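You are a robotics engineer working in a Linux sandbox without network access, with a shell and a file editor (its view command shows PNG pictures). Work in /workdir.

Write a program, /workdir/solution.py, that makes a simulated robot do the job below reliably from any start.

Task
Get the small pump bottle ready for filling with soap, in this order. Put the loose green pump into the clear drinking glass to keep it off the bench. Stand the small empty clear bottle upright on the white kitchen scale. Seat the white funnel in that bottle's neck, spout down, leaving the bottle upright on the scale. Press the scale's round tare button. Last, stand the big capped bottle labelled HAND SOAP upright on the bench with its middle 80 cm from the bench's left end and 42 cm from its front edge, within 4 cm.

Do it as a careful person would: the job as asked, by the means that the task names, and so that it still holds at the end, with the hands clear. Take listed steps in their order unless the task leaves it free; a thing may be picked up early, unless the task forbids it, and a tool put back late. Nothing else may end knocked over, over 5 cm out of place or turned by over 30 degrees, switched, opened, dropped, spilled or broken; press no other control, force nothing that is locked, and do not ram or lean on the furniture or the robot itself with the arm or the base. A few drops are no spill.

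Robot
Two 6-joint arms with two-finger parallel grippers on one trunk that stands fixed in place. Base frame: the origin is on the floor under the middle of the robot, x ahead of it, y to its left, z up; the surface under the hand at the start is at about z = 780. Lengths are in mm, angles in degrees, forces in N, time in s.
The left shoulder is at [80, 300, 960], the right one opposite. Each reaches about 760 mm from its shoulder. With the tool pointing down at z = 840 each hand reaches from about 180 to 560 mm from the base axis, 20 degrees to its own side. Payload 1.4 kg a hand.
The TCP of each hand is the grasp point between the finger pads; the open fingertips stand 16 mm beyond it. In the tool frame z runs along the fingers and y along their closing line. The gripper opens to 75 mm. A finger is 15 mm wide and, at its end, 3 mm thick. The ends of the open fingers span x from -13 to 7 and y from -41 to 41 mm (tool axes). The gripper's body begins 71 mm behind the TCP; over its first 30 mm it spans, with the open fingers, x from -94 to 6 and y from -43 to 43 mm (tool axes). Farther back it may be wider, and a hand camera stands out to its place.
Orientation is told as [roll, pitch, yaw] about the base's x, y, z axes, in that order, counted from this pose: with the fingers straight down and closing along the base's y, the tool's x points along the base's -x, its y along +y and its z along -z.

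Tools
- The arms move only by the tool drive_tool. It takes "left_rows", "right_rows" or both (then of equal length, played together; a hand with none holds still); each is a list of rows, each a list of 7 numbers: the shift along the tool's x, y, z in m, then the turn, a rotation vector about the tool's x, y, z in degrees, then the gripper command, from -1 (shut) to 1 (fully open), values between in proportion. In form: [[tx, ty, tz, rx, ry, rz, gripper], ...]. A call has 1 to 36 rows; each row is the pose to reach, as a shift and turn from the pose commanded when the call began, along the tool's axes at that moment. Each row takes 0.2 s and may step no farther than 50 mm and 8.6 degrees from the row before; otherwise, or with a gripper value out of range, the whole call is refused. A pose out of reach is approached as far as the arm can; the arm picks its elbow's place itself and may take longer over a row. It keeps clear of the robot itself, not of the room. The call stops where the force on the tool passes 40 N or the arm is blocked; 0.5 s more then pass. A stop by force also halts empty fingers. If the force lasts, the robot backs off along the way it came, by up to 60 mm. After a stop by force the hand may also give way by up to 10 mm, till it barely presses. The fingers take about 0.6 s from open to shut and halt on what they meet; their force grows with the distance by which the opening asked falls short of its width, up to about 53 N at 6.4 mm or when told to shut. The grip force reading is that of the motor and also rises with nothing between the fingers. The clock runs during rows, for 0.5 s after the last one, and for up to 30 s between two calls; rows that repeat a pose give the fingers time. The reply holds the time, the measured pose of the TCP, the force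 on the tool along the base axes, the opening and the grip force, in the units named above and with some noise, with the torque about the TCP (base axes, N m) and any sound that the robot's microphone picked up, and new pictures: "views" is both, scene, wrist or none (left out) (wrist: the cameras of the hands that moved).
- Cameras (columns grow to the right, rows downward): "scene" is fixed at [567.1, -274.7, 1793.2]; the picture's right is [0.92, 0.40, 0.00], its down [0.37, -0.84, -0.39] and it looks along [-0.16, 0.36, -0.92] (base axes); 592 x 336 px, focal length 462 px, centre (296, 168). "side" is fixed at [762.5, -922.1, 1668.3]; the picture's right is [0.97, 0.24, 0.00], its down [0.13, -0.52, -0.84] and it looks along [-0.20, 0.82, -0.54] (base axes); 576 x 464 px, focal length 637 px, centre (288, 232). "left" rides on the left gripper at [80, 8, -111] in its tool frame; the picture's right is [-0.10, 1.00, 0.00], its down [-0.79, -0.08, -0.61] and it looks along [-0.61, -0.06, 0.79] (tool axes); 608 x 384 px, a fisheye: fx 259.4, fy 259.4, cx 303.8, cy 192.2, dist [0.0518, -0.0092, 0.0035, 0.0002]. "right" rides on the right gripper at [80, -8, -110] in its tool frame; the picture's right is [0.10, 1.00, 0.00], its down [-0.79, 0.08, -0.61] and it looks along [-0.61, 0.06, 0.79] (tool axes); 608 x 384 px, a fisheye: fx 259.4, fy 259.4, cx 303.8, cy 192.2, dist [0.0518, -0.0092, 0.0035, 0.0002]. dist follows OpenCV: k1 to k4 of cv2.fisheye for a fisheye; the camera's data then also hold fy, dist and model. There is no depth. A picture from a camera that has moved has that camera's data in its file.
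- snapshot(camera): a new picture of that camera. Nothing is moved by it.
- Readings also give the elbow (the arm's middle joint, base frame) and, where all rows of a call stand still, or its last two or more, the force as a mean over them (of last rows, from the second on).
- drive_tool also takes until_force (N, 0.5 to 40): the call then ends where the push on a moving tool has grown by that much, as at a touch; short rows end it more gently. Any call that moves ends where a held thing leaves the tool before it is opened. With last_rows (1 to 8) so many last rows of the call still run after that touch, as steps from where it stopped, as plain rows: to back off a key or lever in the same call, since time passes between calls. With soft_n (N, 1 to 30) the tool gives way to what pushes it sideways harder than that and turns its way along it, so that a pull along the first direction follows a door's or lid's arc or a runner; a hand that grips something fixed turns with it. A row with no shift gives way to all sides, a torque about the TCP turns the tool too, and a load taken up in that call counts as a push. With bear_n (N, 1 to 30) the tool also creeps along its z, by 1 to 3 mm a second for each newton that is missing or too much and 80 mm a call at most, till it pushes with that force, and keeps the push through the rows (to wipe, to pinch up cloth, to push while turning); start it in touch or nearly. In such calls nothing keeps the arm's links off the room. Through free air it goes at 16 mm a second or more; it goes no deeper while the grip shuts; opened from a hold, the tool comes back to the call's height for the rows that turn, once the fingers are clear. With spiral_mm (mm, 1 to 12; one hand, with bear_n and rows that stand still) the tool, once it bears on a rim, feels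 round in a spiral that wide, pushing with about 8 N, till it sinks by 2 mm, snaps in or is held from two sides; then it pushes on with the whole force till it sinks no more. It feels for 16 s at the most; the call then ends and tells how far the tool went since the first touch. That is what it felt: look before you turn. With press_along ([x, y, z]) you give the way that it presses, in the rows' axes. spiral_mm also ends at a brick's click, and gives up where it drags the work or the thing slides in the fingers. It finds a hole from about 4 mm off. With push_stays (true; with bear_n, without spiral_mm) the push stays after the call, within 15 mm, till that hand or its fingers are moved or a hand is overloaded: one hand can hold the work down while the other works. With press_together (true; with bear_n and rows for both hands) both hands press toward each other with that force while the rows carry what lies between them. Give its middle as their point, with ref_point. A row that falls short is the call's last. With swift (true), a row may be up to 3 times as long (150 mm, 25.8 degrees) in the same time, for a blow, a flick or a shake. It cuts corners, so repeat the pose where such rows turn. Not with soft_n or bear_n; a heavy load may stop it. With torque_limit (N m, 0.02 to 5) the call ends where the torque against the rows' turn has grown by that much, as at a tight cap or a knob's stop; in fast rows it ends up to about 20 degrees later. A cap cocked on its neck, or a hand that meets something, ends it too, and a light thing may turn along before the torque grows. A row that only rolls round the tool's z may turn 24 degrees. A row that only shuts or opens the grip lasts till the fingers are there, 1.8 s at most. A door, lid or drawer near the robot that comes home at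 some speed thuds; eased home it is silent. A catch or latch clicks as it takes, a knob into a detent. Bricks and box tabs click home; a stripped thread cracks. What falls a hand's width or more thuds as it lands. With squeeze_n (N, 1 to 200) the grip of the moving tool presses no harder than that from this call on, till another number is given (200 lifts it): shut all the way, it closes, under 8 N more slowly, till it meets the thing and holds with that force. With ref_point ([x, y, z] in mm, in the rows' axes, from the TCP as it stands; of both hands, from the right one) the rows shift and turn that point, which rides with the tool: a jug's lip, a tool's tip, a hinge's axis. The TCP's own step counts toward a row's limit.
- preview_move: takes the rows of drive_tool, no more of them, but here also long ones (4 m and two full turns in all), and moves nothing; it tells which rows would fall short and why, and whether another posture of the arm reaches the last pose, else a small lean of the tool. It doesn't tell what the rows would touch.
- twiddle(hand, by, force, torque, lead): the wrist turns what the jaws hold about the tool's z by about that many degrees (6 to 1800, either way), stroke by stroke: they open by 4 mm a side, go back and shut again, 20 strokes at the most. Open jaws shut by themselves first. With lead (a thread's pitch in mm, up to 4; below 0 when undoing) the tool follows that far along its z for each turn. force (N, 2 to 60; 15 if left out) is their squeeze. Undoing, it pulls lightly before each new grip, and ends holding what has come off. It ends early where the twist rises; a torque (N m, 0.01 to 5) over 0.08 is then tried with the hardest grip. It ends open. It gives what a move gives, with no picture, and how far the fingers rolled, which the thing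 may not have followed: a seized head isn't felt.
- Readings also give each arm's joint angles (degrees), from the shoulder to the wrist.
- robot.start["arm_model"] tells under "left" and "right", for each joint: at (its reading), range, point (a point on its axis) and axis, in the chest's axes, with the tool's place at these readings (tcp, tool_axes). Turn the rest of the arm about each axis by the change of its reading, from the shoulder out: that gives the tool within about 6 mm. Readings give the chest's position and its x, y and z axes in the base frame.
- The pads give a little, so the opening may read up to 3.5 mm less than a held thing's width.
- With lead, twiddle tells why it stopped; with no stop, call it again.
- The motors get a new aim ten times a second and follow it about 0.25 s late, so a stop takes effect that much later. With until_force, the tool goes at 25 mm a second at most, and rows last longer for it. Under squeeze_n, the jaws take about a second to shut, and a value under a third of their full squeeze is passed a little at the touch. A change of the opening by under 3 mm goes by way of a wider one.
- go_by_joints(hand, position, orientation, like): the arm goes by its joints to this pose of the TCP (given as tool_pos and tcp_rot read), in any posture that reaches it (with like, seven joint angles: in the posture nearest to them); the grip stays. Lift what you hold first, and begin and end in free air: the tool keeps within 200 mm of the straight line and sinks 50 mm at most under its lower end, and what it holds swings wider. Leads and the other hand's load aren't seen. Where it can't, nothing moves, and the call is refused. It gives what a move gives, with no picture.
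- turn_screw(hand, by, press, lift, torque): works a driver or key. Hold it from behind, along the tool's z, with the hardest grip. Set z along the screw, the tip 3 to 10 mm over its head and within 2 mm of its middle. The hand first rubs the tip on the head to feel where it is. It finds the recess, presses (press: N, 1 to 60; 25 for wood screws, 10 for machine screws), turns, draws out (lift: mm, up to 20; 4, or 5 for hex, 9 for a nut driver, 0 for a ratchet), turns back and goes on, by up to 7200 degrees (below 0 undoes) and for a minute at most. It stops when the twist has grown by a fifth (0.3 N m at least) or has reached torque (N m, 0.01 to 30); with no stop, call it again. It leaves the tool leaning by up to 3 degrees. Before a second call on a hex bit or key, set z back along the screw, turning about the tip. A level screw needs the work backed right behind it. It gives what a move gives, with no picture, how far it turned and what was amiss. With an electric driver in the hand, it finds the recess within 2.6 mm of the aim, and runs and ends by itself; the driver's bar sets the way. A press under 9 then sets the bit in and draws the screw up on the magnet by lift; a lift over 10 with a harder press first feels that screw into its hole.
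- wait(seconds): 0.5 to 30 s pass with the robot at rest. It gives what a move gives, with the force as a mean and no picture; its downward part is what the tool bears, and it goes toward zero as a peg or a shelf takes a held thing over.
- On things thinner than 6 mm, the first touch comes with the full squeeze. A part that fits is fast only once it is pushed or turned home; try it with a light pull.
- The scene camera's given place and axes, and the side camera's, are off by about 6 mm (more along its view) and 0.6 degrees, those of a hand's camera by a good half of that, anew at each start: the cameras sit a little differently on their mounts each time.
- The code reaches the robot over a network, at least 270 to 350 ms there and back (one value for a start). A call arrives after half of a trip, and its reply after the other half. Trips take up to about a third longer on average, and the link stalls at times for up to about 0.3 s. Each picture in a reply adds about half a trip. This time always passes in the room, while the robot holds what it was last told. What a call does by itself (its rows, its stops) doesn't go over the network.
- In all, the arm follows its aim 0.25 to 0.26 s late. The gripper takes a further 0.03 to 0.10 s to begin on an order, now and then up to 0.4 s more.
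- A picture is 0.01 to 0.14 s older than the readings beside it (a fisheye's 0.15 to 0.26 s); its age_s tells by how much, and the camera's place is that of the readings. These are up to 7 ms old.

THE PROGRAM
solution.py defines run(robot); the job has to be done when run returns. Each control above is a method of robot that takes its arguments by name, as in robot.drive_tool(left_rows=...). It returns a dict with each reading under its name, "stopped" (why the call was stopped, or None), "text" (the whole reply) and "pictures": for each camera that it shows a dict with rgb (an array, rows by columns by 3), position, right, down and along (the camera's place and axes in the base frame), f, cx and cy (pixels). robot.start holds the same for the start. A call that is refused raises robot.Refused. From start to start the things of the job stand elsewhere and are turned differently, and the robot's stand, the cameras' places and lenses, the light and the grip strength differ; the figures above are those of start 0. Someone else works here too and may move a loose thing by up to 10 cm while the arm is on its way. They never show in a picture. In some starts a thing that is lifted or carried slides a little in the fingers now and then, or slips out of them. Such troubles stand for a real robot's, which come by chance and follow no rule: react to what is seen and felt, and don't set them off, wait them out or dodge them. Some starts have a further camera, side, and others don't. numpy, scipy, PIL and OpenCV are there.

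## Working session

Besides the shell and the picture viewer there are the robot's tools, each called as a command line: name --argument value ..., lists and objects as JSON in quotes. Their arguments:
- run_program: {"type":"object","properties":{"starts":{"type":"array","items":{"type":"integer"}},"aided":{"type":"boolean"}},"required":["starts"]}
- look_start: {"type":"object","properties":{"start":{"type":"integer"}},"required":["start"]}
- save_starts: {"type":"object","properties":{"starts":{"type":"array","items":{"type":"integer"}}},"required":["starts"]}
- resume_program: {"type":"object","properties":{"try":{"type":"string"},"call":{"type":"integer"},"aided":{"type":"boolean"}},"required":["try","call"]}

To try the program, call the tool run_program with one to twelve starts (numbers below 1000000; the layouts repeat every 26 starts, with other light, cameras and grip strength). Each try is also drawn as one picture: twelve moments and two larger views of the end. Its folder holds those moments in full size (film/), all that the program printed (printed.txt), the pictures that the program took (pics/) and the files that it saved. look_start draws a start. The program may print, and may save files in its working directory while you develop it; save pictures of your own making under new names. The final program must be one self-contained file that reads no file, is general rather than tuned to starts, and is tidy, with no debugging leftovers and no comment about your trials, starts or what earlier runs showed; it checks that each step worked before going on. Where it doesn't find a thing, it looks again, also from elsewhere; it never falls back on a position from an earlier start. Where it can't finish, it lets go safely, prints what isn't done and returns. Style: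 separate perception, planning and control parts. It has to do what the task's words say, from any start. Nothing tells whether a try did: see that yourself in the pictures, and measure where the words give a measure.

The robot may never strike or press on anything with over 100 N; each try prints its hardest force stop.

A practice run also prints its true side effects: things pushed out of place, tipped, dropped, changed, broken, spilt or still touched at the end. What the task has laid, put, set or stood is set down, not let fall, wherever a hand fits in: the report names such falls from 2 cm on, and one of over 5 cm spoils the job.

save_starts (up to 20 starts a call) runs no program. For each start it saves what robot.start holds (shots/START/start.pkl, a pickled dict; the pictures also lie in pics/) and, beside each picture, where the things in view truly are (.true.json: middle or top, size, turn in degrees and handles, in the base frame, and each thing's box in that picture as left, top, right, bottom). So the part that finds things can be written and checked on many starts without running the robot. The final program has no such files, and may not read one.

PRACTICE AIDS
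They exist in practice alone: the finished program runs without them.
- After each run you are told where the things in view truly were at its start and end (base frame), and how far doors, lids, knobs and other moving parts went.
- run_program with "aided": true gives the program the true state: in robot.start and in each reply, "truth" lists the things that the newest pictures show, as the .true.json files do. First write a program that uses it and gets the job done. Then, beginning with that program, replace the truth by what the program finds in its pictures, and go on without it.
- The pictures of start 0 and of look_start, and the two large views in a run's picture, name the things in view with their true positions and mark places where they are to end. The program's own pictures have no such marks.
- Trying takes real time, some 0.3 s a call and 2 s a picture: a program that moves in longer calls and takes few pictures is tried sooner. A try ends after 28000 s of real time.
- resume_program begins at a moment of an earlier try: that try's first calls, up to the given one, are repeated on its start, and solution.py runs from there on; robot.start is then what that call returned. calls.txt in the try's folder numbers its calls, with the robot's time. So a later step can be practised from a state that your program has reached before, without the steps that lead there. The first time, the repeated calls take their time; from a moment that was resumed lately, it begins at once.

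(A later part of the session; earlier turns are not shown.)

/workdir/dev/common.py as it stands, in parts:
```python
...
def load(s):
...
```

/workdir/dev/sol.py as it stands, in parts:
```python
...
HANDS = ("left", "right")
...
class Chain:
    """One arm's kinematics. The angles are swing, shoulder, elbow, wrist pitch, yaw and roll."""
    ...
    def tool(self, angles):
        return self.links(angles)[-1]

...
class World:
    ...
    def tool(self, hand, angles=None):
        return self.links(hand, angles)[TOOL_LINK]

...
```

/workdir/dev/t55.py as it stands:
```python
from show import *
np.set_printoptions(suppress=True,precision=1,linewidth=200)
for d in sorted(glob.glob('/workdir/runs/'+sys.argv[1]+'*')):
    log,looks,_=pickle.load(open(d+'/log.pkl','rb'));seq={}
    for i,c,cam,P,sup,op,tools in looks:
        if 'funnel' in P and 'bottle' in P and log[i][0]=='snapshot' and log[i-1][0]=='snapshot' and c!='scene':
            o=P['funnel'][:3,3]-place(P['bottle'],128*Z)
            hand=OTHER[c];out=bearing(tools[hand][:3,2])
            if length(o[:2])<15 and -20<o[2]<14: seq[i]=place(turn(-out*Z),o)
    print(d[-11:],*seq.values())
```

run_program --starts '[47,42,33,48,49,50,51,52,53,54,55,56]' --aided true

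```text
start 47: the program ran to its end; ended at 290 s after 130 calls; force stops 0; side effects: none; picture: runs/027_start47/film.png
truly, at the start (base frame, mm): green pump middle [463.0, 201.0, 794.0], turned 45.0 degrees; tumbler middle [293.0, 143.0, 826.0], turned 146.0 degrees; clear bottle middle [485.0, 385.0, 844.0], turned 37.0 degrees; kitchen scale pan top [331.0, 444.0, 798.0], turned -45.0 degrees; small funnel middle [564.0, 308.0, 816.0], turned 96.0 degrees; kitchen scale tare button middle [296.0, 332.0, 799.0], slid to -0.0 (shut 0.0, open 2.0); soap refill bottle middle [598.0, 482.0, 868.0], turned 91.0 degrees; bench top [693.0, 410.0, 780.0], turned -45.0 degrees; kitchen scale middle [318.0, 431.0, 789.0], turned -45.0 degrees; green pump head middle [520.0, 138.0, 792.0], slid to -0.0 (shut 0.0, open 11.0); refill bottle cap middle [598.0, 482.0, 950.0], turned 91.0 degrees
truly, at the end (base frame, mm): green pump middle [292.0, 136.0, 844.0], turned -67.0 degrees; tumbler middle [293.0, 143.0, 826.0], turned 146.0 degrees; clear bottle middle [332.0, 445.0, 862.0], turned 64.0 degrees; kitchen scale pan top [331.0, 444.0, 798.0], turned -45.0 degrees; small funnel middle [332.0, 445.0, 930.0], turned 122.0 degrees; kitchen scale tare button middle [296.0, 332.0, 799.0], slid to -0.0 (shut 0.0, open 2.0); soap refill bottle middle [621.0, 347.0, 868.0], turned 79.0 degrees; bench top [693.0, 410.0, 780.0], turned -45.0 degrees; kitchen scale middle [318.0, 431.0, 789.0], turned -45.0 degrees; face cloth middle [213.0, 778.0, 783.0], its own corners [[-8.0, 768.0, 783.0], [215.0, 564.0, 783.0], [424.0, 785.0, 783.0], [201.0, 989.0, 783.0]], 100% lying open
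truly, parts that move: kitchen scale tare button slides from 0 (shut) to 2 (open) mm: -0 at the start, -0 to 2 on the way, -0 at the end; green pump head slides from 0 (shut) to 11 (open) mm: -0 at the start, -0 to -0 on the way, -0 at the end
131 calls; cpu 31; []

start 42: the program ran to its end; ended at 323 s after 135 calls; force stops 0; side effects: none; picture: runs/027_start42/film.png
truly, at the start (base frame, mm): green pump middle [520.0, -185.0, 794.0], turned 0.0 degrees; tumbler middle [353.0, -118.0, 826.0], turned 173.0 degrees; clear bottle middle [631.0, -86.0, 844.0], turned 38.0 degrees; kitchen scale pan top [598.0, 80.0, 798.0], turned -90.0 degrees; small funnel middle [598.0, -301.0, 816.0], turned 44.0 degrees; kitchen scale tare button middle [494.0, 25.0, 799.0], slid to -0.0 (shut 0.0, open 2.0); soap refill bottle middle [793.0, -72.0, 868.0], turned -164.0 degrees; bench top [830.0, -200.0, 780.0], turned -90.0 degrees; green pump head middle [515.0, -270.0, 792.0], slid to -0.0 (shut 0.0, open 11.0); kitchen scale middle [580.0, 80.0, 789.0], turned -90.0 degrees; mug middle [670.0, -540.0, 827.0], turned -115.0 degrees; face cloth middle [751.0, 399.0, 783.0], its own corners [[588.0, 549.0, 783.0], [601.0, 247.0, 783.0], [905.0, 255.0, 783.0], [891.0, 557.0, 783.0]], 100% lying open
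truly, at the end (base frame, mm): green pump middle [352.0, -111.0, 844.0], turned 90.0 degrees; tumbler middle [353.0, -118.0, 826.0], turned 173.0 degrees; clear bottle middle [597.0, 80.0, 862.0], turned 53.0 degrees; kitchen scale pan top [598.0, 80.0, 798.0], turned -90.0 degrees; small funnel middle [597.0, 80.0, 930.0], turned 78.0 degrees; kitchen scale tare button middle [494.0, 25.0, 799.0], slid to -0.0 (shut 0.0, open 2.0); soap refill bottle middle [742.0, -205.0, 868.0], turned -174.0 degrees; bench top [830.0, -200.0, 780.0], turned -90.0 degrees
truly, parts that move: kitchen scale tare button slides from 0 (shut) to 2 (open) mm: -0 at the start, -0 to 2 on the way, -0 at the end; green pump head slides from 0 (shut) to 11 (open) mm: -0 at the start, -0 to -0 on the way, -0 at the end
136 calls; cpu 30; []

start 33: the program ran to its end; ended at 343 s after 153 calls; force stops 0; side effects: none; picture: runs/027_start33/film.png
truly, at the start (base frame, mm): green pump middle [470.0, -135.0, 794.0], turned 0.0 degrees; tumbler middle [378.0, -98.0, 826.0], turned 38.0 degrees; clear bottle middle [589.0, -25.0, 844.0], turned -169.0 degrees; kitchen scale pan top [548.0, 130.0, 798.0], turned -90.0 degrees; small funnel middle [662.0, -267.0, 816.0], turned 143.0 degrees; kitchen scale tare button middle [444.0, 75.0, 799.0], slid to -0.0 (shut 0.0, open 2.0); soap refill bottle middle [762.0, -11.0, 868.0], turned 110.0 degrees; bench top [780.0, -150.0, 780.0], turned -90.0 degrees; green pump head middle [465.0, -220.0, 792.0], slid to -0.0 (shut 0.0, open 11.0); kitchen scale middle [530.0, 130.0, 789.0], turned -90.0 degrees; mug middle [620.0, -490.0, 827.0], turned -115.0 degrees; face cloth middle [701.0, 449.0, 783.0],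 its own corners [[538.0, 599.0, 783.0], [551.0, 297.0, 783.0], [855.0, 305.0, 783.0], [841.0, 607.0, 783.0]], 100% lying open; mug middle [600.0, -640.0, 827.0], turned -75.0 degrees
truly, at the end (base frame, mm): green pump middle [383.0, -93.0, 844.0], turned 58.0 degrees; tumbler middle [378.0, -98.0, 826.0], turned 38.0 degrees; clear bottle middle [546.0, 131.0, 862.0], turned -156.0 degrees; kitchen scale pan top [548.0, 130.0, 798.0], turned -90.0 degrees; small funnel middle [546.0, 131.0, 930.0], turned -180.0 degrees; kitchen scale tare button middle [444.0, 75.0, 799.0], slid to -0.0 (shut 0.0, open 2.0); soap refill bottle middle [692.0, -142.0, 868.0], turned 102.0 degrees
truly, parts that move: kitchen scale tare button slides from 0 (shut) to 2 (open) mm: -0 at the start, -0 to 2 on the way, -0 at the end; green pump head slides from 0 (shut) to 11 (open) mm: -0 at the start, -0 to -0 on the way, -0 at the end
154 calls; cpu 41; []

start 48: the program ran to its end; ended at 339 s after 142 calls; force stops 0; side effects: none; picture: runs/027_start48/film.png
truly, at the start (base frame, mm): green pump middle [420.0, -85.0, 794.0], turned 0.0 degrees; tumbler middle [423.0, 36.0, 826.0], turned 174.0 degrees; clear bottle middle [539.0, 15.0, 844.0], turned -175.0 degrees; kitchen scale pan top [498.0, 180.0, 798.0], turned -90.0 degrees; small funnel middle [623.0, -211.0, 816.0], turned -107.0 degrees; kitchen scale tare button middle [394.0, 125.0, 799.0], slid to -0.0 (shut 0.0, open 2.0); soap refill bottle middle [690.0, 33.0, 868.0], turned -153.0 degrees; bench top [730.0, -100.0, 780.0], turned -90.0 degrees; green pump head middle [415.0, -170.0, 792.0], slid to -0.0 (shut 0.0, open 11.0); kitchen scale middle [480.0, 180.0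, 789.0], turned -90.0 degrees; mug middle [570.0, -440.0, 827.0], turned -115.0 degrees; mug middle [550.0, -590.0, 827.0], turned -75.0 degrees; face cloth middle [651.0, 499.0, 783.0], its own corners [[488.0, 649.0, 783.0], [501.0, 347.0, 783.0], [805.0, 355.0, 783.0], [791.0, 657.0, 783.0]], 100% lying open; refill bottle cap middle [690.0, 33.0, 950.0], turned -153.0 degrees; teaspoon middle [760.0, -430.0, 787.0], turned -6.0 degrees
truly, at the end (base frame, mm): green pump middle [429.0, 40.0, 844.0], turned 84.0 degrees; tumbler middle [423.0, 36.0, 826.0], turned 174.0 degrees; clear bottle middle [497.0, 180.0, 862.0], turned -175.0 degrees; kitchen scale pan top [498.0, 180.0, 798.0], turned -90.0 degrees; small funnel middle [497.0, 180.0, 930.0], turned -139.0 degrees; kitchen scale tare button middle [394.0, 125.0, 799.0], slid to -0.0 (shut 0.0, open 2.0); soap refill bottle middle [643.0, -99.0, 868.0], turned -162.0 degrees; bench top [730.0, -100.0, 780.0], turned -90.0 degrees
truly, parts that move: kitchen scale tare button slides from 0 (shut) to 2 (open) mm: -0 at the start, -0 to 2 on the way, -0 at the end; green pump head slides from 0 (shut) to 11 (open) mm: -0 at the start, -0 to -0 on the way, -0 at the end
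Trouble: the funnel is not where it was
143 calls; cpu 36; ['71']

start 49: the program ran to its end; ended at 309 s after 133 calls; force stops 0; side effects: none; picture: runs/027_start49/film.png
truly, at the start (base frame, mm): green pump middle [470.0, 65.0, 794.0], turned 0.0 degrees; tumbler middle [321.0, 157.0, 826.0], turned 142.0 degrees; clear bottle middle [597.0, 179.0, 844.0], turned -117.0 degrees; kitchen scale pan top [548.0, 330.0, 798.0], turned -90.0 degrees; small funnel middle [647.0, -41.0, 816.0], turned -50.0 degrees; kitchen scale tare button middle [444.0, 275.0, 799.0], slid to -0.0 (shut 0.0, open 2.0); soap refill bottle middle [765.0, 186.0, 868.0], turned -6.0 degrees; bench top [780.0, 50.0, 780.0], turned -90.0 degrees; kitchen scale middle [530.0, 330.0, 789.0], turned -90.0 degrees; mug middle [620.0, -290.0, 827.0], turned -115.0 degrees; mug middle [600.0, -440.0, 827.0], turned -75.0 degrees; green pump head middle [465.0, -20.0, 792.0], slid to -0.0 (shut 0.0, open 11.0); refill bottle cap middle [765.0, 186.0, 950.0], turned -6.0 degrees; night light middle [612.0, -616.0, 800.0], turned 110.0 degrees; kettle switch middle [753.0, -537.0, 818.0], turned to 0.0 degrees (shut 0.0, open 14.0); teaspoon middle [810.0, -280.0, 787.0], turned -6.0 degrees
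truly, at the end (base frame, mm): green pump middle [320.0, 150.0, 844.0], turned -51.0 degrees; tumbler middle [321.0, 157.0, 826.0], turned 142.0 degrees; clear bottle middle [551.0, 330.0, 862.0], turned -101.0 degrees; kitchen scale pan top [548.0, 330.0, 798.0], turned -90.0 degrees; small funnel middle [551.0, 330.0, 930.0], turned -19.0 degrees; kitchen scale tare button middle [444.0, 275.0, 799.0], slid to -0.0 (shut 0.0, open 2.0); soap refill bottle middle [692.0, 54.0, 868.0], turned -20.0 degrees; bench top [780.0, 50.0, 780.0], turned -90.0 degrees
truly, parts that move: kitchen scale tare button slides from 0 (shut) to 2 (open) mm: -0 at the start, -0 to 2 on the way, -0 at the end; green pump head slides from 0 (shut) to 11 (open) mm: -0 at the start, -0 to -0 on the way, -0 at the end; kettle switch turns from 0 (shut) to 14 (open) degrees: 0 at the start, 0 to 0 on the way, 0 at the end; kettle lid turns from 0 (shut) to 82 (open) degrees: -0 at the start, -0 to -0 on the way, -0 at the end
134 calls; cpu 28; []

start 50: the program ran to its end; ended at 312 s after 138 calls; force stops 0; side effects: none; picture: runs/027_start50/film.png
truly, at the start (base frame, mm): green pump middle [470.0, -135.0, 794.0], turned 0.0 degrees; tumbler middle [390.0, -79.0, 826.0], turned -111.0 degrees; clear bottle middle [610.0, -40.0, 844.0], turned -45.0 degrees; kitchen scale pan top [548.0, 130.0, 798.0], turned -90.0 degrees; small funnel middle [614.0, -225.0, 816.0], turned 30.0 degrees; kitchen scale tare button middle [444.0, 75.0, 799.0], slid to -0.0 (shut 0.0, open 2.0); soap refill bottle middle [750.0, -49.0, 868.0], turned 70.0 degrees; bench top [780.0, -150.0, 780.0], turned -90.0 degrees; green pump head middle [465.0, -220.0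, 792.0], slid to -0.0 (shut 0.0, open 11.0); kitchen scale middle [530.0, 130.0, 789.0], turned -90.0 degrees; mug middle [620.0, -490.0, 827.0], turned -115.0 degrees; face cloth middle [701.0, 449.0, 783.0], its own corners [[538.0, 599.0, 783.0], [551.0, 297.0, 783.0], [855.0, 305.0, 783.0], [841.0, 607.0, 783.0]], 100% lying open; mug middle [600.0, -640.0, 827.0], turned -75.0 degrees; refill bottle cap middle [750.0, -49.0, 950.0], turned 70.0 degrees
truly, at the end (base frame, mm): green pump middle [397.0, -78.0, 844.0], turned 77.0 degrees; tumbler middle [390.0, -79.0, 826.0], turned -111.0 degrees; clear bottle middle [548.0, 130.0, 862.0], turned -32.0 degrees; kitchen scale pan top [548.0, 130.0, 798.0], turned -90.0 degrees; small funnel middle [548.0, 130.0, 930.0], turned 64.0 degrees; kitchen scale tare button middle [444.0, 75.0, 799.0], slid to -0.0 (shut 0.0, open 2.0); soap refill bottle middle [691.0, -149.0, 868.0], turned 64.0 degrees; bench top [780.0, -150.0, 780.0], turned -90.0 degrees
truly, parts that move: kitchen scale tare button slides from 0 (shut) to 2 (open) mm: -0 at the start, -0 to 2 on the way, -0 at the end; green pump head slides from 0 (shut) to 11 (open) mm: -0 at the start, -0 to -0 on the way, -0 at the end
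139 calls; cpu 30; []

start 51: the program ran to its end; ended at 278 s after 130 calls; force stops 0; side effects: none; picture: runs/027_start51/film.png
truly, at the start (base frame, mm): green pump middle [428.0, 307.0, 794.0], turned 45.0 degrees; tumbler middle [331.0, 253.0, 826.0], turned -58.0 degrees; clear bottle middle [456.0, 465.0, 844.0], turned 64.0 degrees; kitchen scale pan top [296.0, 550.0, 798.0], turned -45.0 degrees; small funnel middle [635.0, 287.0, 816.0], turned 95.0 degrees; kitchen scale tare button middle [261.0, 438.0, 799.0], slid to -0.0 (shut 0.0, open 2.0); soap refill bottle middle [568.0, 573.0, 868.0], turned 111.0 degrees; bench top [658.0, 516.0, 780.0], turned -45.0 degrees; green pump head middle [485.0, 244.0, 792.0], slid to -0.0 (shut 0.0, open 11.0); kitchen scale middle [283.0, 537.0, 789.0], turned -45.0 degrees; refill bottle cap middle [568.0, 573.0, 950.0], turned 111.0 degrees; mug middle [785.0, 163.0, 827.0], turned -70.0 degrees
truly, at the end (base frame, mm): green pump middle [338.0, 253.0, 844.0], turned 54.0 degrees; tumbler middle [331.0, 253.0, 826.0], turned -58.0 degrees; clear bottle middle [296.0, 551.0, 862.0], turned 88.0 degrees; kitchen scale pan top [296.0, 550.0, 798.0], turned -45.0 degrees; small funnel middle [296.0, 551.0, 930.0], turned 143.0 degrees; kitchen scale tare button middle [261.0, 438.0, 799.0], slid to -0.0 (shut 0.0, open 2.0); soap refill bottle middle [589.0, 458.0, 868.0], turned 96.0 degrees; bench top [658.0, 516.0, 780.0], turned -45.0 degrees; kitchen scale middle [283.0, 537.0, 789.0], turned -45.0 degrees; green pump head middle [393.0, 267.0, 907.0], slid to -0.0 (shut 0.0, open 11.0)
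truly, parts that move: kitchen scale tare button slides from 0 (shut) to 2 (open) mm: -0 at the start, -0 to 2 on the way, -0 at the end; green pump head slides from 0 (shut) to 11 (open) mm: -0 at the start, -0 to -0 on the way, -0 at the end
131 calls; cpu 27; []

start 52: the program ran to its end; ended at 407 s after 194 calls; force stops 0; side effects: none; picture: runs/027_start52/film.png
truly, at the start (base frame, mm): green pump middle [420.0, 15.0, 794.0], turned 0.0 degrees; tumbler middle [283.0, 107.0, 826.0], turned -18.0 degrees; clear bottle middle [546.0, 134.0, 844.0], turned 62.0 degrees; kitchen scale pan top [498.0, 280.0, 798.0], turned -90.0 degrees; small funnel middle [607.0, -4.0, 816.0], turned -61.0 degrees; kitchen scale tare button middle [394.0, 225.0, 799.0], slid to -0.0 (shut 0.0, open 2.0); soap refill bottle middle [701.0, 139.0, 868.0], turned -89.0 degrees; bench top [730.0, 0.0, 780.0], turned -90.0 degrees; kitchen scale middle [480.0, 280.0, 789.0], turned -90.0 degrees; mug middle [570.0, -340.0, 827.0], turned -115.0 degrees; mug middle [550.0, -490.0, 827.0], turned -75.0 degrees; green pump head middle [415.0, -70.0, 792.0], slid to -0.0 (shut 0.0, open 11.0); refill bottle cap middle [701.0, 139.0, 950.0], turned -89.0 degrees; teaspoon middle [760.0, -330.0, 787.0], turned -6.0 degrees; face cloth middle [651.0, 599.0, 783.0], its own corners [[488.0, 749.0, 783.0], [501.0, 447.0, 783.0], [805.0, 455.0, 783.0], [791.0, 757.0, 783.0]], 100% lying open; night light middle [562.0, -666.0, 800.0], turned 110.0 degrees
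truly, at the end (base frame, mm): green pump middle [284.0, 100.0, 844.0], turned -70.0 degrees; tumbler middle [283.0, 107.0, 826.0], turned -18.0 degrees; clear bottle middle [505.0, 281.0, 862.0], turned 78.0 degrees; small funnel middle [505.0, 281.0, 930.0], turned -30.0 degrees; kitchen scale tare button middle [394.0, 225.0, 799.0], slid to -0.0 (shut 0.0, open 2.0); soap refill bottle middle [644.0, 4.0, 868.0], turned -104.0 degrees; bench top [730.0, 0.0, 780.0], turned -90.0 degrees
truly, parts that move: kitchen scale tare button slides from 0 (shut) to 2 (open) mm: -0 at the start, -0 to 2 on the way, -0 at the end; green pump head slides from 0 (shut) to 11 (open) mm: -0 at the start, -0 to -0 on the way, -0 at the end; kettle switch turns from 0 (shut) to 14 (open) degrees: 0 at the start, 0 to 0 on the way, 0 at the end
Trouble: stopped in row 10 (left hand): the held thing left the tool; the commanded pose is now the measured one
195 calls; cpu 35; ['170']

start 53: the program ran to its end; ended at 307 s after 134 calls; force stops 0; side effects: none; picture: runs/027_start53/film.png
truly, at the start (base frame, mm): green pump middle [520.0, -185.0, 794.0], turned 0.0 degrees; tumbler middle [398.0, -40.0, 826.0], turned 173.0 degrees; clear bottle middle [659.0, -69.0, 844.0], turned 59.0 degrees; kitchen scale pan top [598.0, 80.0, 798.0], turned -90.0 degrees; small funnel middle [756.0, -225.0, 816.0], turned -72.0 degrees; kitchen scale tare button middle [494.0, 25.0, 799.0], slid to -0.0 (shut 0.0, open 2.0); soap refill bottle middle [791.0, -68.0, 868.0], turned 119.0 degrees; bench top [830.0, -200.0, 780.0], turned -90.0 degrees; green pump head middle [515.0, -270.0, 792.0], slid to -0.0 (shut 0.0, open 11.0); kitchen scale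 middle [580.0, 80.0, 789.0], turned -90.0 degrees; mug middle [670.0, -540.0, 827.0], turned -115.0 degrees; face cloth middle [751.0, 399.0, 783.0], its own corners [[588.0, 549.0, 783.0], [601.0, 247.0, 783.0], [905.0, 255.0, 783.0], [891.0, 557.0, 783.0]], 100% lying open
truly, at the end (base frame, mm): green pump middle [404.0, -36.0, 844.0], turned 19.0 degrees; tumbler middle [398.0, -40.0, 826.0], turned 173.0 degrees; clear bottle middle [600.0, 89.0, 862.0], turned 104.0 degrees; kitchen scale pan top [598.0, 80.0, 798.0], turned -90.0 degrees; small funnel middle [600.0, 89.0, 930.0], turned -73.0 degrees; kitchen scale tare button middle [494.0, 25.0, 799.0], slid to -0.0 (shut 0.0, open 2.0); soap refill bottle middle [743.0, -194.0, 868.0], turned 112.0 degrees; bench top [830.0, -200.0, 780.0], turned -90.0 degrees
truly, parts that move: kitchen scale tare button slides from 0 (shut) to 2 (open) mm: -0 at the start, -0 to 2 on the way, -0 at the end; green pump head slides from 0 (shut) to 11 (open) mm: -0 at the start, -0 to -0 on the way, -0 at the end
135 calls; cpu 32; []

start 54: the program ran to its end; ended at 294 s after 127 calls; force stops 0; side effects: none; picture: runs/027_start54/film.png
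truly, at the start (base frame, mm): green pump middle [420.0, 15.0, 794.0], turned 0.0 degrees; tumbler middle [303.0, 159.0, 826.0], turned -103.0 degrees; clear bottle middle [532.0, 119.0, 844.0], turned -146.0 degrees; kitchen scale pan top [498.0, 280.0, 798.0], turned -90.0 degrees; small funnel middle [618.0, -121.0, 816.0], turned -138.0 degrees; kitchen scale tare button middle [394.0, 225.0, 799.0], slid to -0.0 (shut 0.0, open 2.0); soap refill bottle middle [681.0, 105.0, 868.0], turned -118.0 degrees; bench top [730.0, 0.0, 780.0], turned -90.0 degrees; kitchen scale middle [480.0, 280.0, 789.0], turned -90.0 degrees; mug middle [570.0, -340.0, 827.0], turned -115.0 degrees; mug middle [550.0, -490.0, 827.0], turned -75.0 degrees; green pump head middle [415.0, -70.0, 792.0], slid to -0.0 (shut 0.0, open 11.0); refill bottle cap middle [681.0, 105.0, 950.0], turned -118.0 degrees; teaspoon middle [760.0, -330.0, 787.0], turned -6.0 degrees; face cloth middle [651.0, 599.0, 783.0], its own corners [[488.0, 749.0, 783.0], [501.0, 447.0, 783.0], [805.0, 455.0, 783.0], [791.0, 757.0, 783.0]], 100% lying open; night light middle [562.0, -666.0, 800.0], turned 110.0 degrees
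truly, at the end (base frame, mm): green pump middle [302.0, 152.0, 844.0], turned -30.0 degrees; tumbler middle [303.0, 159.0, 826.0], turned -103.0 degrees; clear bottle middle [499.0, 280.0, 862.0], turned -128.0 degrees; kitchen scale pan top [498.0, 280.0, 798.0], turned -90.0 degrees; small funnel middle [499.0, 279.0, 930.0], turned -104.0 degrees; kitchen scale tare button middle [394.0, 225.0, 799.0], slid to -0.0 (shut 0.0, open 2.0); soap refill bottle middle [643.0, -3.0, 868.0], turned -128.0 degrees; bench top [730.0, 0.0, 780.0], turned -90.0 degrees
truly, parts that move: kitchen scale tare button slides from 0 (shut) to 2 (open) mm: -0 at the start, -0 to 2 on the way, -0 at the end; green pump head slides from 0 (shut) to 11 (open) mm: -0 at the start, -0 to -0 on the way, -0 at the end; kettle switch turns from 0 (shut) to 14 (open) degrees: 0 at the start, 0 to 0 on the way, 0 at the end
128 calls; cpu 29; []

start 55: the program ran to its end; ended at 337 s after 142 calls; force stops 0; side effects: none; picture: runs/027_start55/film.png
truly, at the start (base frame, mm): green pump middle [470.0, -85.0, 794.0], turned 0.0 degrees; tumbler middle [340.0, 75.0, 826.0], turned 145.0 degrees; clear bottle middle [583.0, 17.0, 844.0], turned 38.0 degrees; kitchen scale pan top [548.0, 180.0, 798.0], turned -90.0 degrees; small funnel middle [581.0, -218.0, 816.0], turned 18.0 degrees; kitchen scale tare button middle [444.0, 125.0, 799.0], slid to -0.0 (shut 0.0, open 2.0); soap refill bottle middle [731.0, 14.0, 868.0], turned 58.0 degrees; bench top [780.0, -100.0, 780.0], turned -90.0 degrees; green pump head middle [465.0, -170.0, 792.0], slid to -0.0 (shut 0.0, open 11.0); kitchen scale middle [530.0, 180.0, 789.0], turned -90.0 degrees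; mug middle [620.0, -440.0, 827.0], turned -115.0 degrees; mug middle [600.0, -590.0, 827.0], turned -75.0 degrees; face cloth middle [701.0, 499.0, 783.0], its own corners [[538.0, 649.0, 783.0], [551.0, 347.0, 783.0], [855.0, 355.0, 783.0], [841.0, 657.0, 783.0]], 100% lying open; refill bottle cap middle [731.0, 14.0, 950.0], turned 58.0 degrees
truly, at the end (base frame, mm): green pump middle [347.0, 79.0, 844.0], turned 79.0 degrees; tumbler middle [340.0, 75.0, 826.0], turned 145.0 degrees; clear bottle middle [548.0, 179.0, 862.0], turned 51.0 degrees; kitchen scale pan top [548.0, 180.0, 798.0], turned -90.0 degrees; small funnel middle [548.0, 179.0, 930.0], turned -7.0 degrees; kitchen scale tare button middle [444.0, 125.0, 799.0], slid to -0.0 (shut 0.0, open 2.0); soap refill bottle middle [687.0, -97.0, 868.0], turned 48.0 degrees; bench top [780.0, -100.0, 780.0], turned -90.0 degrees
truly, parts that move: kitchen scale tare button slides from 0 (shut) to 2 (open) mm: -0 at the start, -0 to 1.1 on the way, -0 at the end; green pump head slides from 0 (shut) to 11 (open) mm: -0 at the start, -0 to -0 on the way, -0 at the end; kettle lid turns from 0 (shut) to 82 (open) degrees: -0 at the start, -0 to -0 on the way, -0 at the end
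Trouble: the funnel is not where it was
143 calls; cpu 30; ['73']

start 56: the program ran to its end; ended at 327 s after 142 calls; force stops 0; side effects: none; picture: runs/027_start56/film.png
truly, at the start (base frame, mm): green pump middle [420.0, -185.0, 794.0], turned 0.0 degrees; tumbler middle [317.0, -100.0, 826.0], turned 98.0 degrees; clear bottle middle [565.0, -63.0, 844.0], turned -125.0 degrees; kitchen scale pan top [498.0, 80.0, 798.0], turned -90.0 degrees; small funnel middle [571.0, -225.0, 816.0], turned 84.0 degrees; kitchen scale tare button middle [394.0, 25.0, 799.0], slid to -0.0 (shut 0.0, open 2.0); soap refill bottle middle [714.0, -79.0, 868.0], turned -130.0 degrees; bench top [730.0, -200.0, 780.0], turned -90.0 degrees; green pump head middle [415.0, -270.0, 792.0], slid to -0.0 (shut 0.0, open 11.0); kitchen scale middle [480.0, 80.0, 789.0], turned -90.0 degrees; face cloth middle [651.0, 399.0, 783.0], its own corners [[488.0, 549.0, 783.0], [501.0, 247.0, 783.0], [805.0, 255.0, 783.0], [791.0, 557.0, 783.0]], 100% lying open; mug middle [570.0, -540.0, 827.0], turned -115.0 degrees; refill bottle cap middle [714.0, -79.0, 950.0], turned -130.0 degrees; mug middle [550.0, -690.0, 827.0], turned -75.0 degrees
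truly, at the end (base frame, mm): green pump middle [324.0, -98.0, 844.0], turned 110.0 degrees; tumbler middle [317.0, -100.0, 826.0], turned 98.0 degrees; clear bottle middle [498.0, 78.0, 862.0], turned -130.0 degrees; kitchen scale pan top [498.0, 80.0, 798.0], turned -90.0 degrees; small funnel middle [498.0, 78.0, 930.0], turned 138.0 degrees; kitchen scale tare button middle [394.0, 25.0, 799.0], slid to -0.0 (shut 0.0, open 2.0); soap refill bottle middle [642.0, -196.0, 868.0], turned -141.0 degrees; bench top [730.0, -200.0, 780.0], turned -90.0 degrees
truly, parts that move: kitchen scale tare button slides from 0 (shut) to 2 (open) mm: -0 at the start, -0 to 2 on the way, -0 at the end; green pump head slides from 0 (shut) to 11 (open) mm: -0 at the start, -0 to -0 on the way, -0 at the end
Trouble: the funnel is not where it was
143 calls; cpu 32; ['74']
```

```bash
cd /workdir/dev; n=$(grep " TARE" ../runs/027_start55/trace.txt | awk '{print $1}'); ./trs 027_start55 $n $((n+15)) 130 | grep -v scene; python t55.py 027; cat t41.py | head -20
```

```text
113 TARE
113 plan press ('right', 4.6, 'tilt', 50)
114 move right t 272.0 [442.2 123.5 866.6] err [ 2. -1. 1.7] F [-10.8 -6.8 -0.3] w 0.0
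115 look right [ 2.2 -1.2 -1.2] fro0.73 sca0.76 pum0.69 gla0.59 bot0.64 end0.93 fun0.87
116 move right t 275.1 [439. 125. 834.7] err [-1.1 0.4 -0.4] F [-2.1 -1.5 2.3] w 0.0
117 look right [ 0.1 -0.2 -0. ] fro0.66 sca0.71 pum0.84 gla0.85 bot0.66 end0.88 fun0.83
118 move right t 277.7 [440.3 124.2 820.5] err [ 0. -0.1 -1.4] F [1. 0.6 1.3] w 0.0
119 move right t 280.0 [441. 126.8 816.8] err [0.7 2.4 4. ] F [4.6 1.7 1.8] w 0.0
120 TEXT None ['heard: click']
120 move right t 282.1 [442.7 126.3 815.5] err [2.5 1.9 6.6] F [-3.4 -2.9 3. ] w 0.0
121 move right t 284.5 [446.6 131.2 813.6] err [ 6.4 6.8 11.8] F [1.1 0.1 3.8] w 0.0
122 move right t 287.2 [441. 125.1 868.2] err [0.9 0.6 3.3] F [-1.2 -0.1 -2.2] w 0.0
123 move right t 294.8 [ 81.9 -509.2 1039.7] err [-1.7 -0.3 1.1] F [-0.2 0.1 -0.4] w 0.0
124 BRING soap
124 plan grasp soap ('right', 2.2, 'tilt', 80)
124 PICK soap
124 APPROACH soap
125 move right t 302.3 [616.2 -31.4 968.7] err [1.6 0.8 0.8] F [-2.4 -0.8 -0.3] w 74.9
126 look right [ 0.7 -1.5 -0.5] sca0.97 soa0.62 bot0.69 fun0.68
127 move right t 305.6 [655.7 -12.8 960.3] err [1.2 0.5 0. ] F [-4.6 -1.9 0. ] w 74.9
128 look right [ 0.2 -0.2 0.4] soa0.68 bot0.76 fun0.89
027_start33 [-2.   1.3  8.7] [-0.   1.6  7.3] [0.4 1.4 9.5] [ 3.2  4.6 -0.4] [ 0.6 -0.7  8. ] [ 0.8 -0.8 -9.1]
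027_start42 [-0.4  0.3  9.1] [ 0.4  0.9 -7.2]
027_start47 [0.8 0.8 7.9] [  0.8   0.1 -11.3]
027_start48 [ 0.6 -1.1  5.7] [0.1 0.3 6.7] [  0.    0.9 -10.4]
027_start49 [0.1 0.2 8.2] [  0.6   1.2 -11.3]
027_start50 [-1.7  0.4  7.9] [-0.7  1.4  7.1] [-0.3  2.2 -7.7]
027_start51 [-0.1  0.5  8.8] [ -0.5   1.3 -11.2]
027_start52 [-0.1 -0.9  5.2] [  1.5  -2.9 -11.4]
027_start53 [-1.   1.1  9.3] [-0.5  1.   7. ] [  0.7   1.9 -10.4]
027_start54 [ 0.2 -0.   9. ] [  1.4   0.  -10. ]
027_start55 [ 4.7 -1.  12.2] [ 0.7 -0.8  7.6] [ 0.4  0.6 -9.4]
027_start56 [-0.   1.2  8. ] [ -0.4   0.7 -11.7]
from show import *
np.set_printoptions(suppress=True,precision=1,linewidth=220)
for d in sorted(sum((glob.glob('/workdir/runs/'+a+'*') for a in sys.argv[1:]),[])):
    log,looks,moves=loadrun(d.split('/')[-1])
    cl=[i for i,l in enumerate(log) if 'click' in l[2]['text']]
    if not cl: print(d,'no click');continue
    i0=cl[0];h='right' if 'right_rows' in log[i0][1] else 'left'
    print(d[-11:],h,cl,[[x for x in log[i][2]['text'].split('\n') if 'click' in x] for i in cl])
    for i in range(i0-4,i0+3):
        n,k,r=log[i]
        if n=='drive_tool': print('    ',i,r[h+'_tool_pos'],r[h+'_tcp_rot'],r[h+'_wrist_force'])
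```

```bash
cd /workdir/dev; grep "BRING\|TARE\|plan\|LET_GO" ../runs/027_start52/trace.txt | tr '\n' ';'; echo; ./trs 027_start52 25 125 150 | grep "move\|look.*grip" | awk 'NR<=26'
```

```text
 14 BRING pump; 14 plan grasp pump ('left', 1.4, 'tilt', 10); 43 LET_GO left; 50 BRING bottle; 50 plan grasp bottle ('left', 0.0, 'tilt', 35); 76 LET_GO left; 82 BRING funnel; 82 plan grasp funnel ('left', 0.3, 'tilt', 40);130 LET_GO left;137 TARE;137 plan press ('left', 0.0, 'tilt', 30);149 BRING soap;149 plan grasp soap ('left', 1.1, 'tilt', 55);176 BRING soap;176 plan grasp soap ('left', 1.0, 'tilt', 55);188 LET_GO left;
 25 move left t 63.2 [422.9 -30.1 800.4] err [ 2.8 -2.2 -1.8] F [ 4.6 -5.9 0. ] w 49.9
 27 move left t 65.5 [420.4 -27.8 800.1] err [ 0.3 -0.9 -2.4] F [ 0.9 -0.8 -1.8] w 49.9
 28 move left t 67.2 [420.7 -27.6 800.2] err [ 0.7 -0.7 -2.2] F [ 4.1 -4.2 -0.8] w 49.9
 30 look left [-0.8 -0.8 0. ] fro0.77 pum0.65 fun0.74 grip [ -1.7 0.5 6. 49.4 -68.5 -59.5]
 31 move left t 72.3 [420.3 -27.9 821.1] err [ 0.5 0. -3. ] F [ 1.6 -0.8 -2. ] w 27.7
 32 look left [-0.3 -0.1 -0.4] fro0.81 pum0.67 fun0.75 grip [ -1.8 0.6 6.2 49.2 -69.4 -58.4]
 33 move left t 80.9 [286.7 83.6 994.3] err [ 2. -1.8 -1.5] F [ 3.6 -0.3 0.7] w 27.7
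 34 look left [-0.1 -2.1 0. ] fro0.72 pum0.65 fun0.88 grip [ -1.3 0.6 5.2 49.7 -70.5 -58.1]
 35 move right t 87.7 [ 199.7 -27.9 1028. ] err [ 0.1 -0.8 0.4] F [ 1.1 -0.9 2.5] w 74.9
 37 look left [-0. -0.1 0. ] fro0.74 pum0.65 fun0.88 grip [ -0.9 0.7 4.6 49.5 -70.5 -58. ]
 38 move left t 92.6 [286. 81.4 941.9] err [ 1.7 -1.3 -2.1] F [ 0.3 -0.4 2.4] w 27.7
 40 look left [-0.3 0.8 0.1] fro0.28 pum0.70 fun0.83 gla0.88 grip [ -0.9 0.8 4.7 49.1 -70. -58.1]
 41 move left t 97.8 [285.5 82.3 896.4] err [ 1.6 -0.2 -3.6] F [1. 0.6 1.8] w 27.7
 43 look left [0.3 0.1 0.1] fro0.14 pum0.70 fun0.70 gla0.41 grip [ -1.9 0.4 5.6 49.9 -69.9 -58.3]
 46 move left t 104.4 [273.9 154.8 920.5] err [ 1. -1.4 -3. ] F [-2. -1.8 -1. ] w 49.9
 48 move right t 111.0 [ 67.5 -528.1 1054.5] err [-3. 0.5 2.3] F [ 1.8 0.9 -3.2] w 74.9
 49 move left t 117.2 [ 67.3 524.8 1051.3] err [ 2.7 -1.9 1.5] F [ 0.5 -0.7 -2.1] w 49.9
 51 move left t 123.0 [477.3 167.9 945.5] err [ 2.6 -0.6 -2.9] F [-4.4 1.6 -1.8] w 74.9
 53 move left t 126.5 [497.6 155.2 909. ] err [ 1.6 -1.3 -2.6] F [-3.3 2.9 0.2] w 74.9
 55 move left t 129.3 [517.9 148.6 874.9] err [ 1. -1.1 -4. ] F [-4.9 2.6 0.6] w 74.9
 57 move left t 132.7 [537.3 143.3 847.5] err [ 2.2 -0.7 -2.7] F [-4.4 0.9 -0.1] w 74.9
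 58 move left t 134.4 [538.3 142.9 848.7] err [ 3.2 -1.1 -1.4] F [ 3.1 -0.9 -0.8] w 74.9
 59 move left t 136.0 [535.9 143.6 846.9] err [ 0.8 -0.4 -3.3] F [ 4.5 -1.2 -0.5] w 74.9
 60 move left t 137.7 [533.6 144.4 845.8] err [-1.5 0.3 -4.4] F [ 1.2 -0.2 -1.4] w 74.9
 61 move left t 139.3 [536.6 142.7 851.7] err [ 1.5 -1.4 1.5] F [-0.6 0.1 -2.1] w 74.9
 63 move left t 141.6 [536.4 143.3 848.4] err [ 1.7 -1.2 -1.8] F [ 4.2 -1.7 -0.6] w 74.9
```

```bash
cd /workdir/dev; cat > t60.py <<'EOF'
from show import *
np.set_printoptions(suppress=True,precision=1,linewidth=200)
for d in sorted(glob.glob('/workdir/runs/'+sys.argv[1]+'*')):
    log,looks,moves=pickle.load(open(d+'/log.pkl','rb'));out=[]
    for H in HANDS:
        c=Chain(log[0][2],H)
        E=np.array([(c.tool(got)-c.tool(want))[:3,3] for h,b,want,cmd,got,load,held in moves if h==H and abs(want-b).max()>2 and held!='soap'])
        out+=[H[0],len(E),np.median(E,0),1.5*np.median(abs(E-np.median(E,0)),0),np.array(log[0][2][H+'_tool_pos'])]
    print(d[-11:],*out)
EOF
python t60.py 027
```

```text
027_start33 l 25 [-0.6 -0.1  0.2] [1.  0.7 0.9] [396.3 299.7 885.7] r 31 [-0.1  0.3  0.8] [0.7 0.7 1.3] [ 398.3 -299.6  884.6]
027_start42 l 14 [-0.1  0.3  0.2] [0.9 0.7 1.6] [397.9 300.8 885.1] r 38 [-0.6  0.2  0.1] [1.2 0.9 1.2] [ 396.8 -300.4  884.3]
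027_start47 l 47 [-0.3 -0.2  0. ] [0.8 0.6 0.9] [397.  299.8 885.3] r 7 [-0.5 -0.   0.4] [1.2 0.8 1.2] [ 396.3 -299.8  884.4]
027_start48 l 24 [ 0.1 -0.3  0.3] [1.3 0.9 1. ] [397.7 302.8 885.3] r 34 [0.3 0.1 0.1] [0.9 1.  1.1] [ 398.6 -299.9  884.4]
027_start49 l 49 [-0.2 -0.   0.2] [0.5 0.5 1. ] [398.5 299.6 885.3] r 9 [-0.6  0.9  0.6] [1.  0.5 0.6] [ 397.6 -297.1  884. ]
027_start50 l 24 [ 0.4 -0.1  0.7] [0.8 0.6 0.9] [398.3 302.1 886. ] r 29 [-0.2  0.3  0.8] [1.  0.8 1.2] [ 398.2 -299.6  884.2]
027_start51 l 47 [-0.2 -0.2  0.5] [0.7 0.6 0.8] [397.  302.2 885. ] r 7 [-0.2  0.8  0.7] [1.2 0.5 0.4] [ 397.3 -302.9  884.4]
027_start52 l 59 [ 1.6 -1.  -2.1] [1.1 0.9 2. ] [397.5 300.1 885. ] r 9 [-1.1  0.4  0.9] [0.8 1.  0.7] [ 396.5 -301.   884.6]
027_start53 l 14 [ 0.3 -0.2  1.1] [1.  1.4 1.1] [398.9 299.7 884.9] r 37 [-0.   0.3  0.2] [0.8 0.9 1.1] [ 397.2 -299.5  884.2]
027_start54 l 47 [-0.1 -0.3  0.5] [0.6 0.5 0.7] [397.5 300.6 885.5] r 7 [-0.8  0.9  0.9] [1.  1.1 1.4] [ 394.1 -297.4  883.8]
027_start55 l 18 [-0.  -0.4  0.2] [2.2 1.7 1.2] [399.  303.2 891.6] r 37 [0.1 0.1 0.5] [1.1 0.8 0.9] [ 398.3 -299.7  884.3]
027_start56 l 15 [-1.1 -0.  -0.2] [1.1 1.4 0.9] [397.1 300.1 884.9] r 43 [-0.4  0.2  0.2] [0.7 0.6 0.8] [ 396.5 -300.6  884.2]
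```

```bash
cd /workdir; ls; ls src dev; wc -l src/* solution.py
```

```text
dev
pics
runs
shots
solution.py
src
src_v1
src_v2
src_v3
src_v4
src_v5
start0
view
dev:
build.py
cam0.py
common.py
dbg.py
e.py
e1.py
e2.py
e3.py
e4.py
e5.py
ed.py
edge0.py
err.pkl
exp1.py
exp2.py
exp3.py
hook.py
lib0.py
posed.pkl
pumps.pkl
rp.py
show.py
sol.py
stub.py
t1.py
t10.py
t11.py
t12.py
t13.py
t14.py
t15.py
t16.py
t17.py
t18.py
t19.py
t2.py
t20.py
t21.py
t22.py
t23.py
t24.py
t25.py
t26.py
t27.py
t28.py
t29.py
t3.py
t30.py
t31.py
t32.py
t33.py
t34.py
t35.py
t36.py
t37.py
t38.py
t39.py
t4.py
t40.py
t41.py
t42.py
t43.py
t44.py
t45.py
t46.py
t47.py
t48.py
t49.py
t5.py
t50.py
t51.py
t52.py
t53.py
t54.py
t55.py
t56.py
t57.py
t58.py
t59.py
t6.py
t60.py
t7.py
t8.py
t9.py
tr
trs
tt.py
v1.py
v2.py
w23.pkl
w41.pkl
x1.py
x2.py
x3.py
x4.py

src:
a_geometry.py
b_robot.py
c_shapes.py
d_perception.py
e_finder.py
f_planning.py
g_control.py
h_job.py
   127 src/a_geometry.py
   101 src/b_robot.py
   263 src/c_shapes.py
   511 src/d_perception.py
   121 src/e_finder.py
   407 src/f_planning.py
   155 src/g_control.py
   517 src/h_job.py
  2285 solution.py
  4487 total
```

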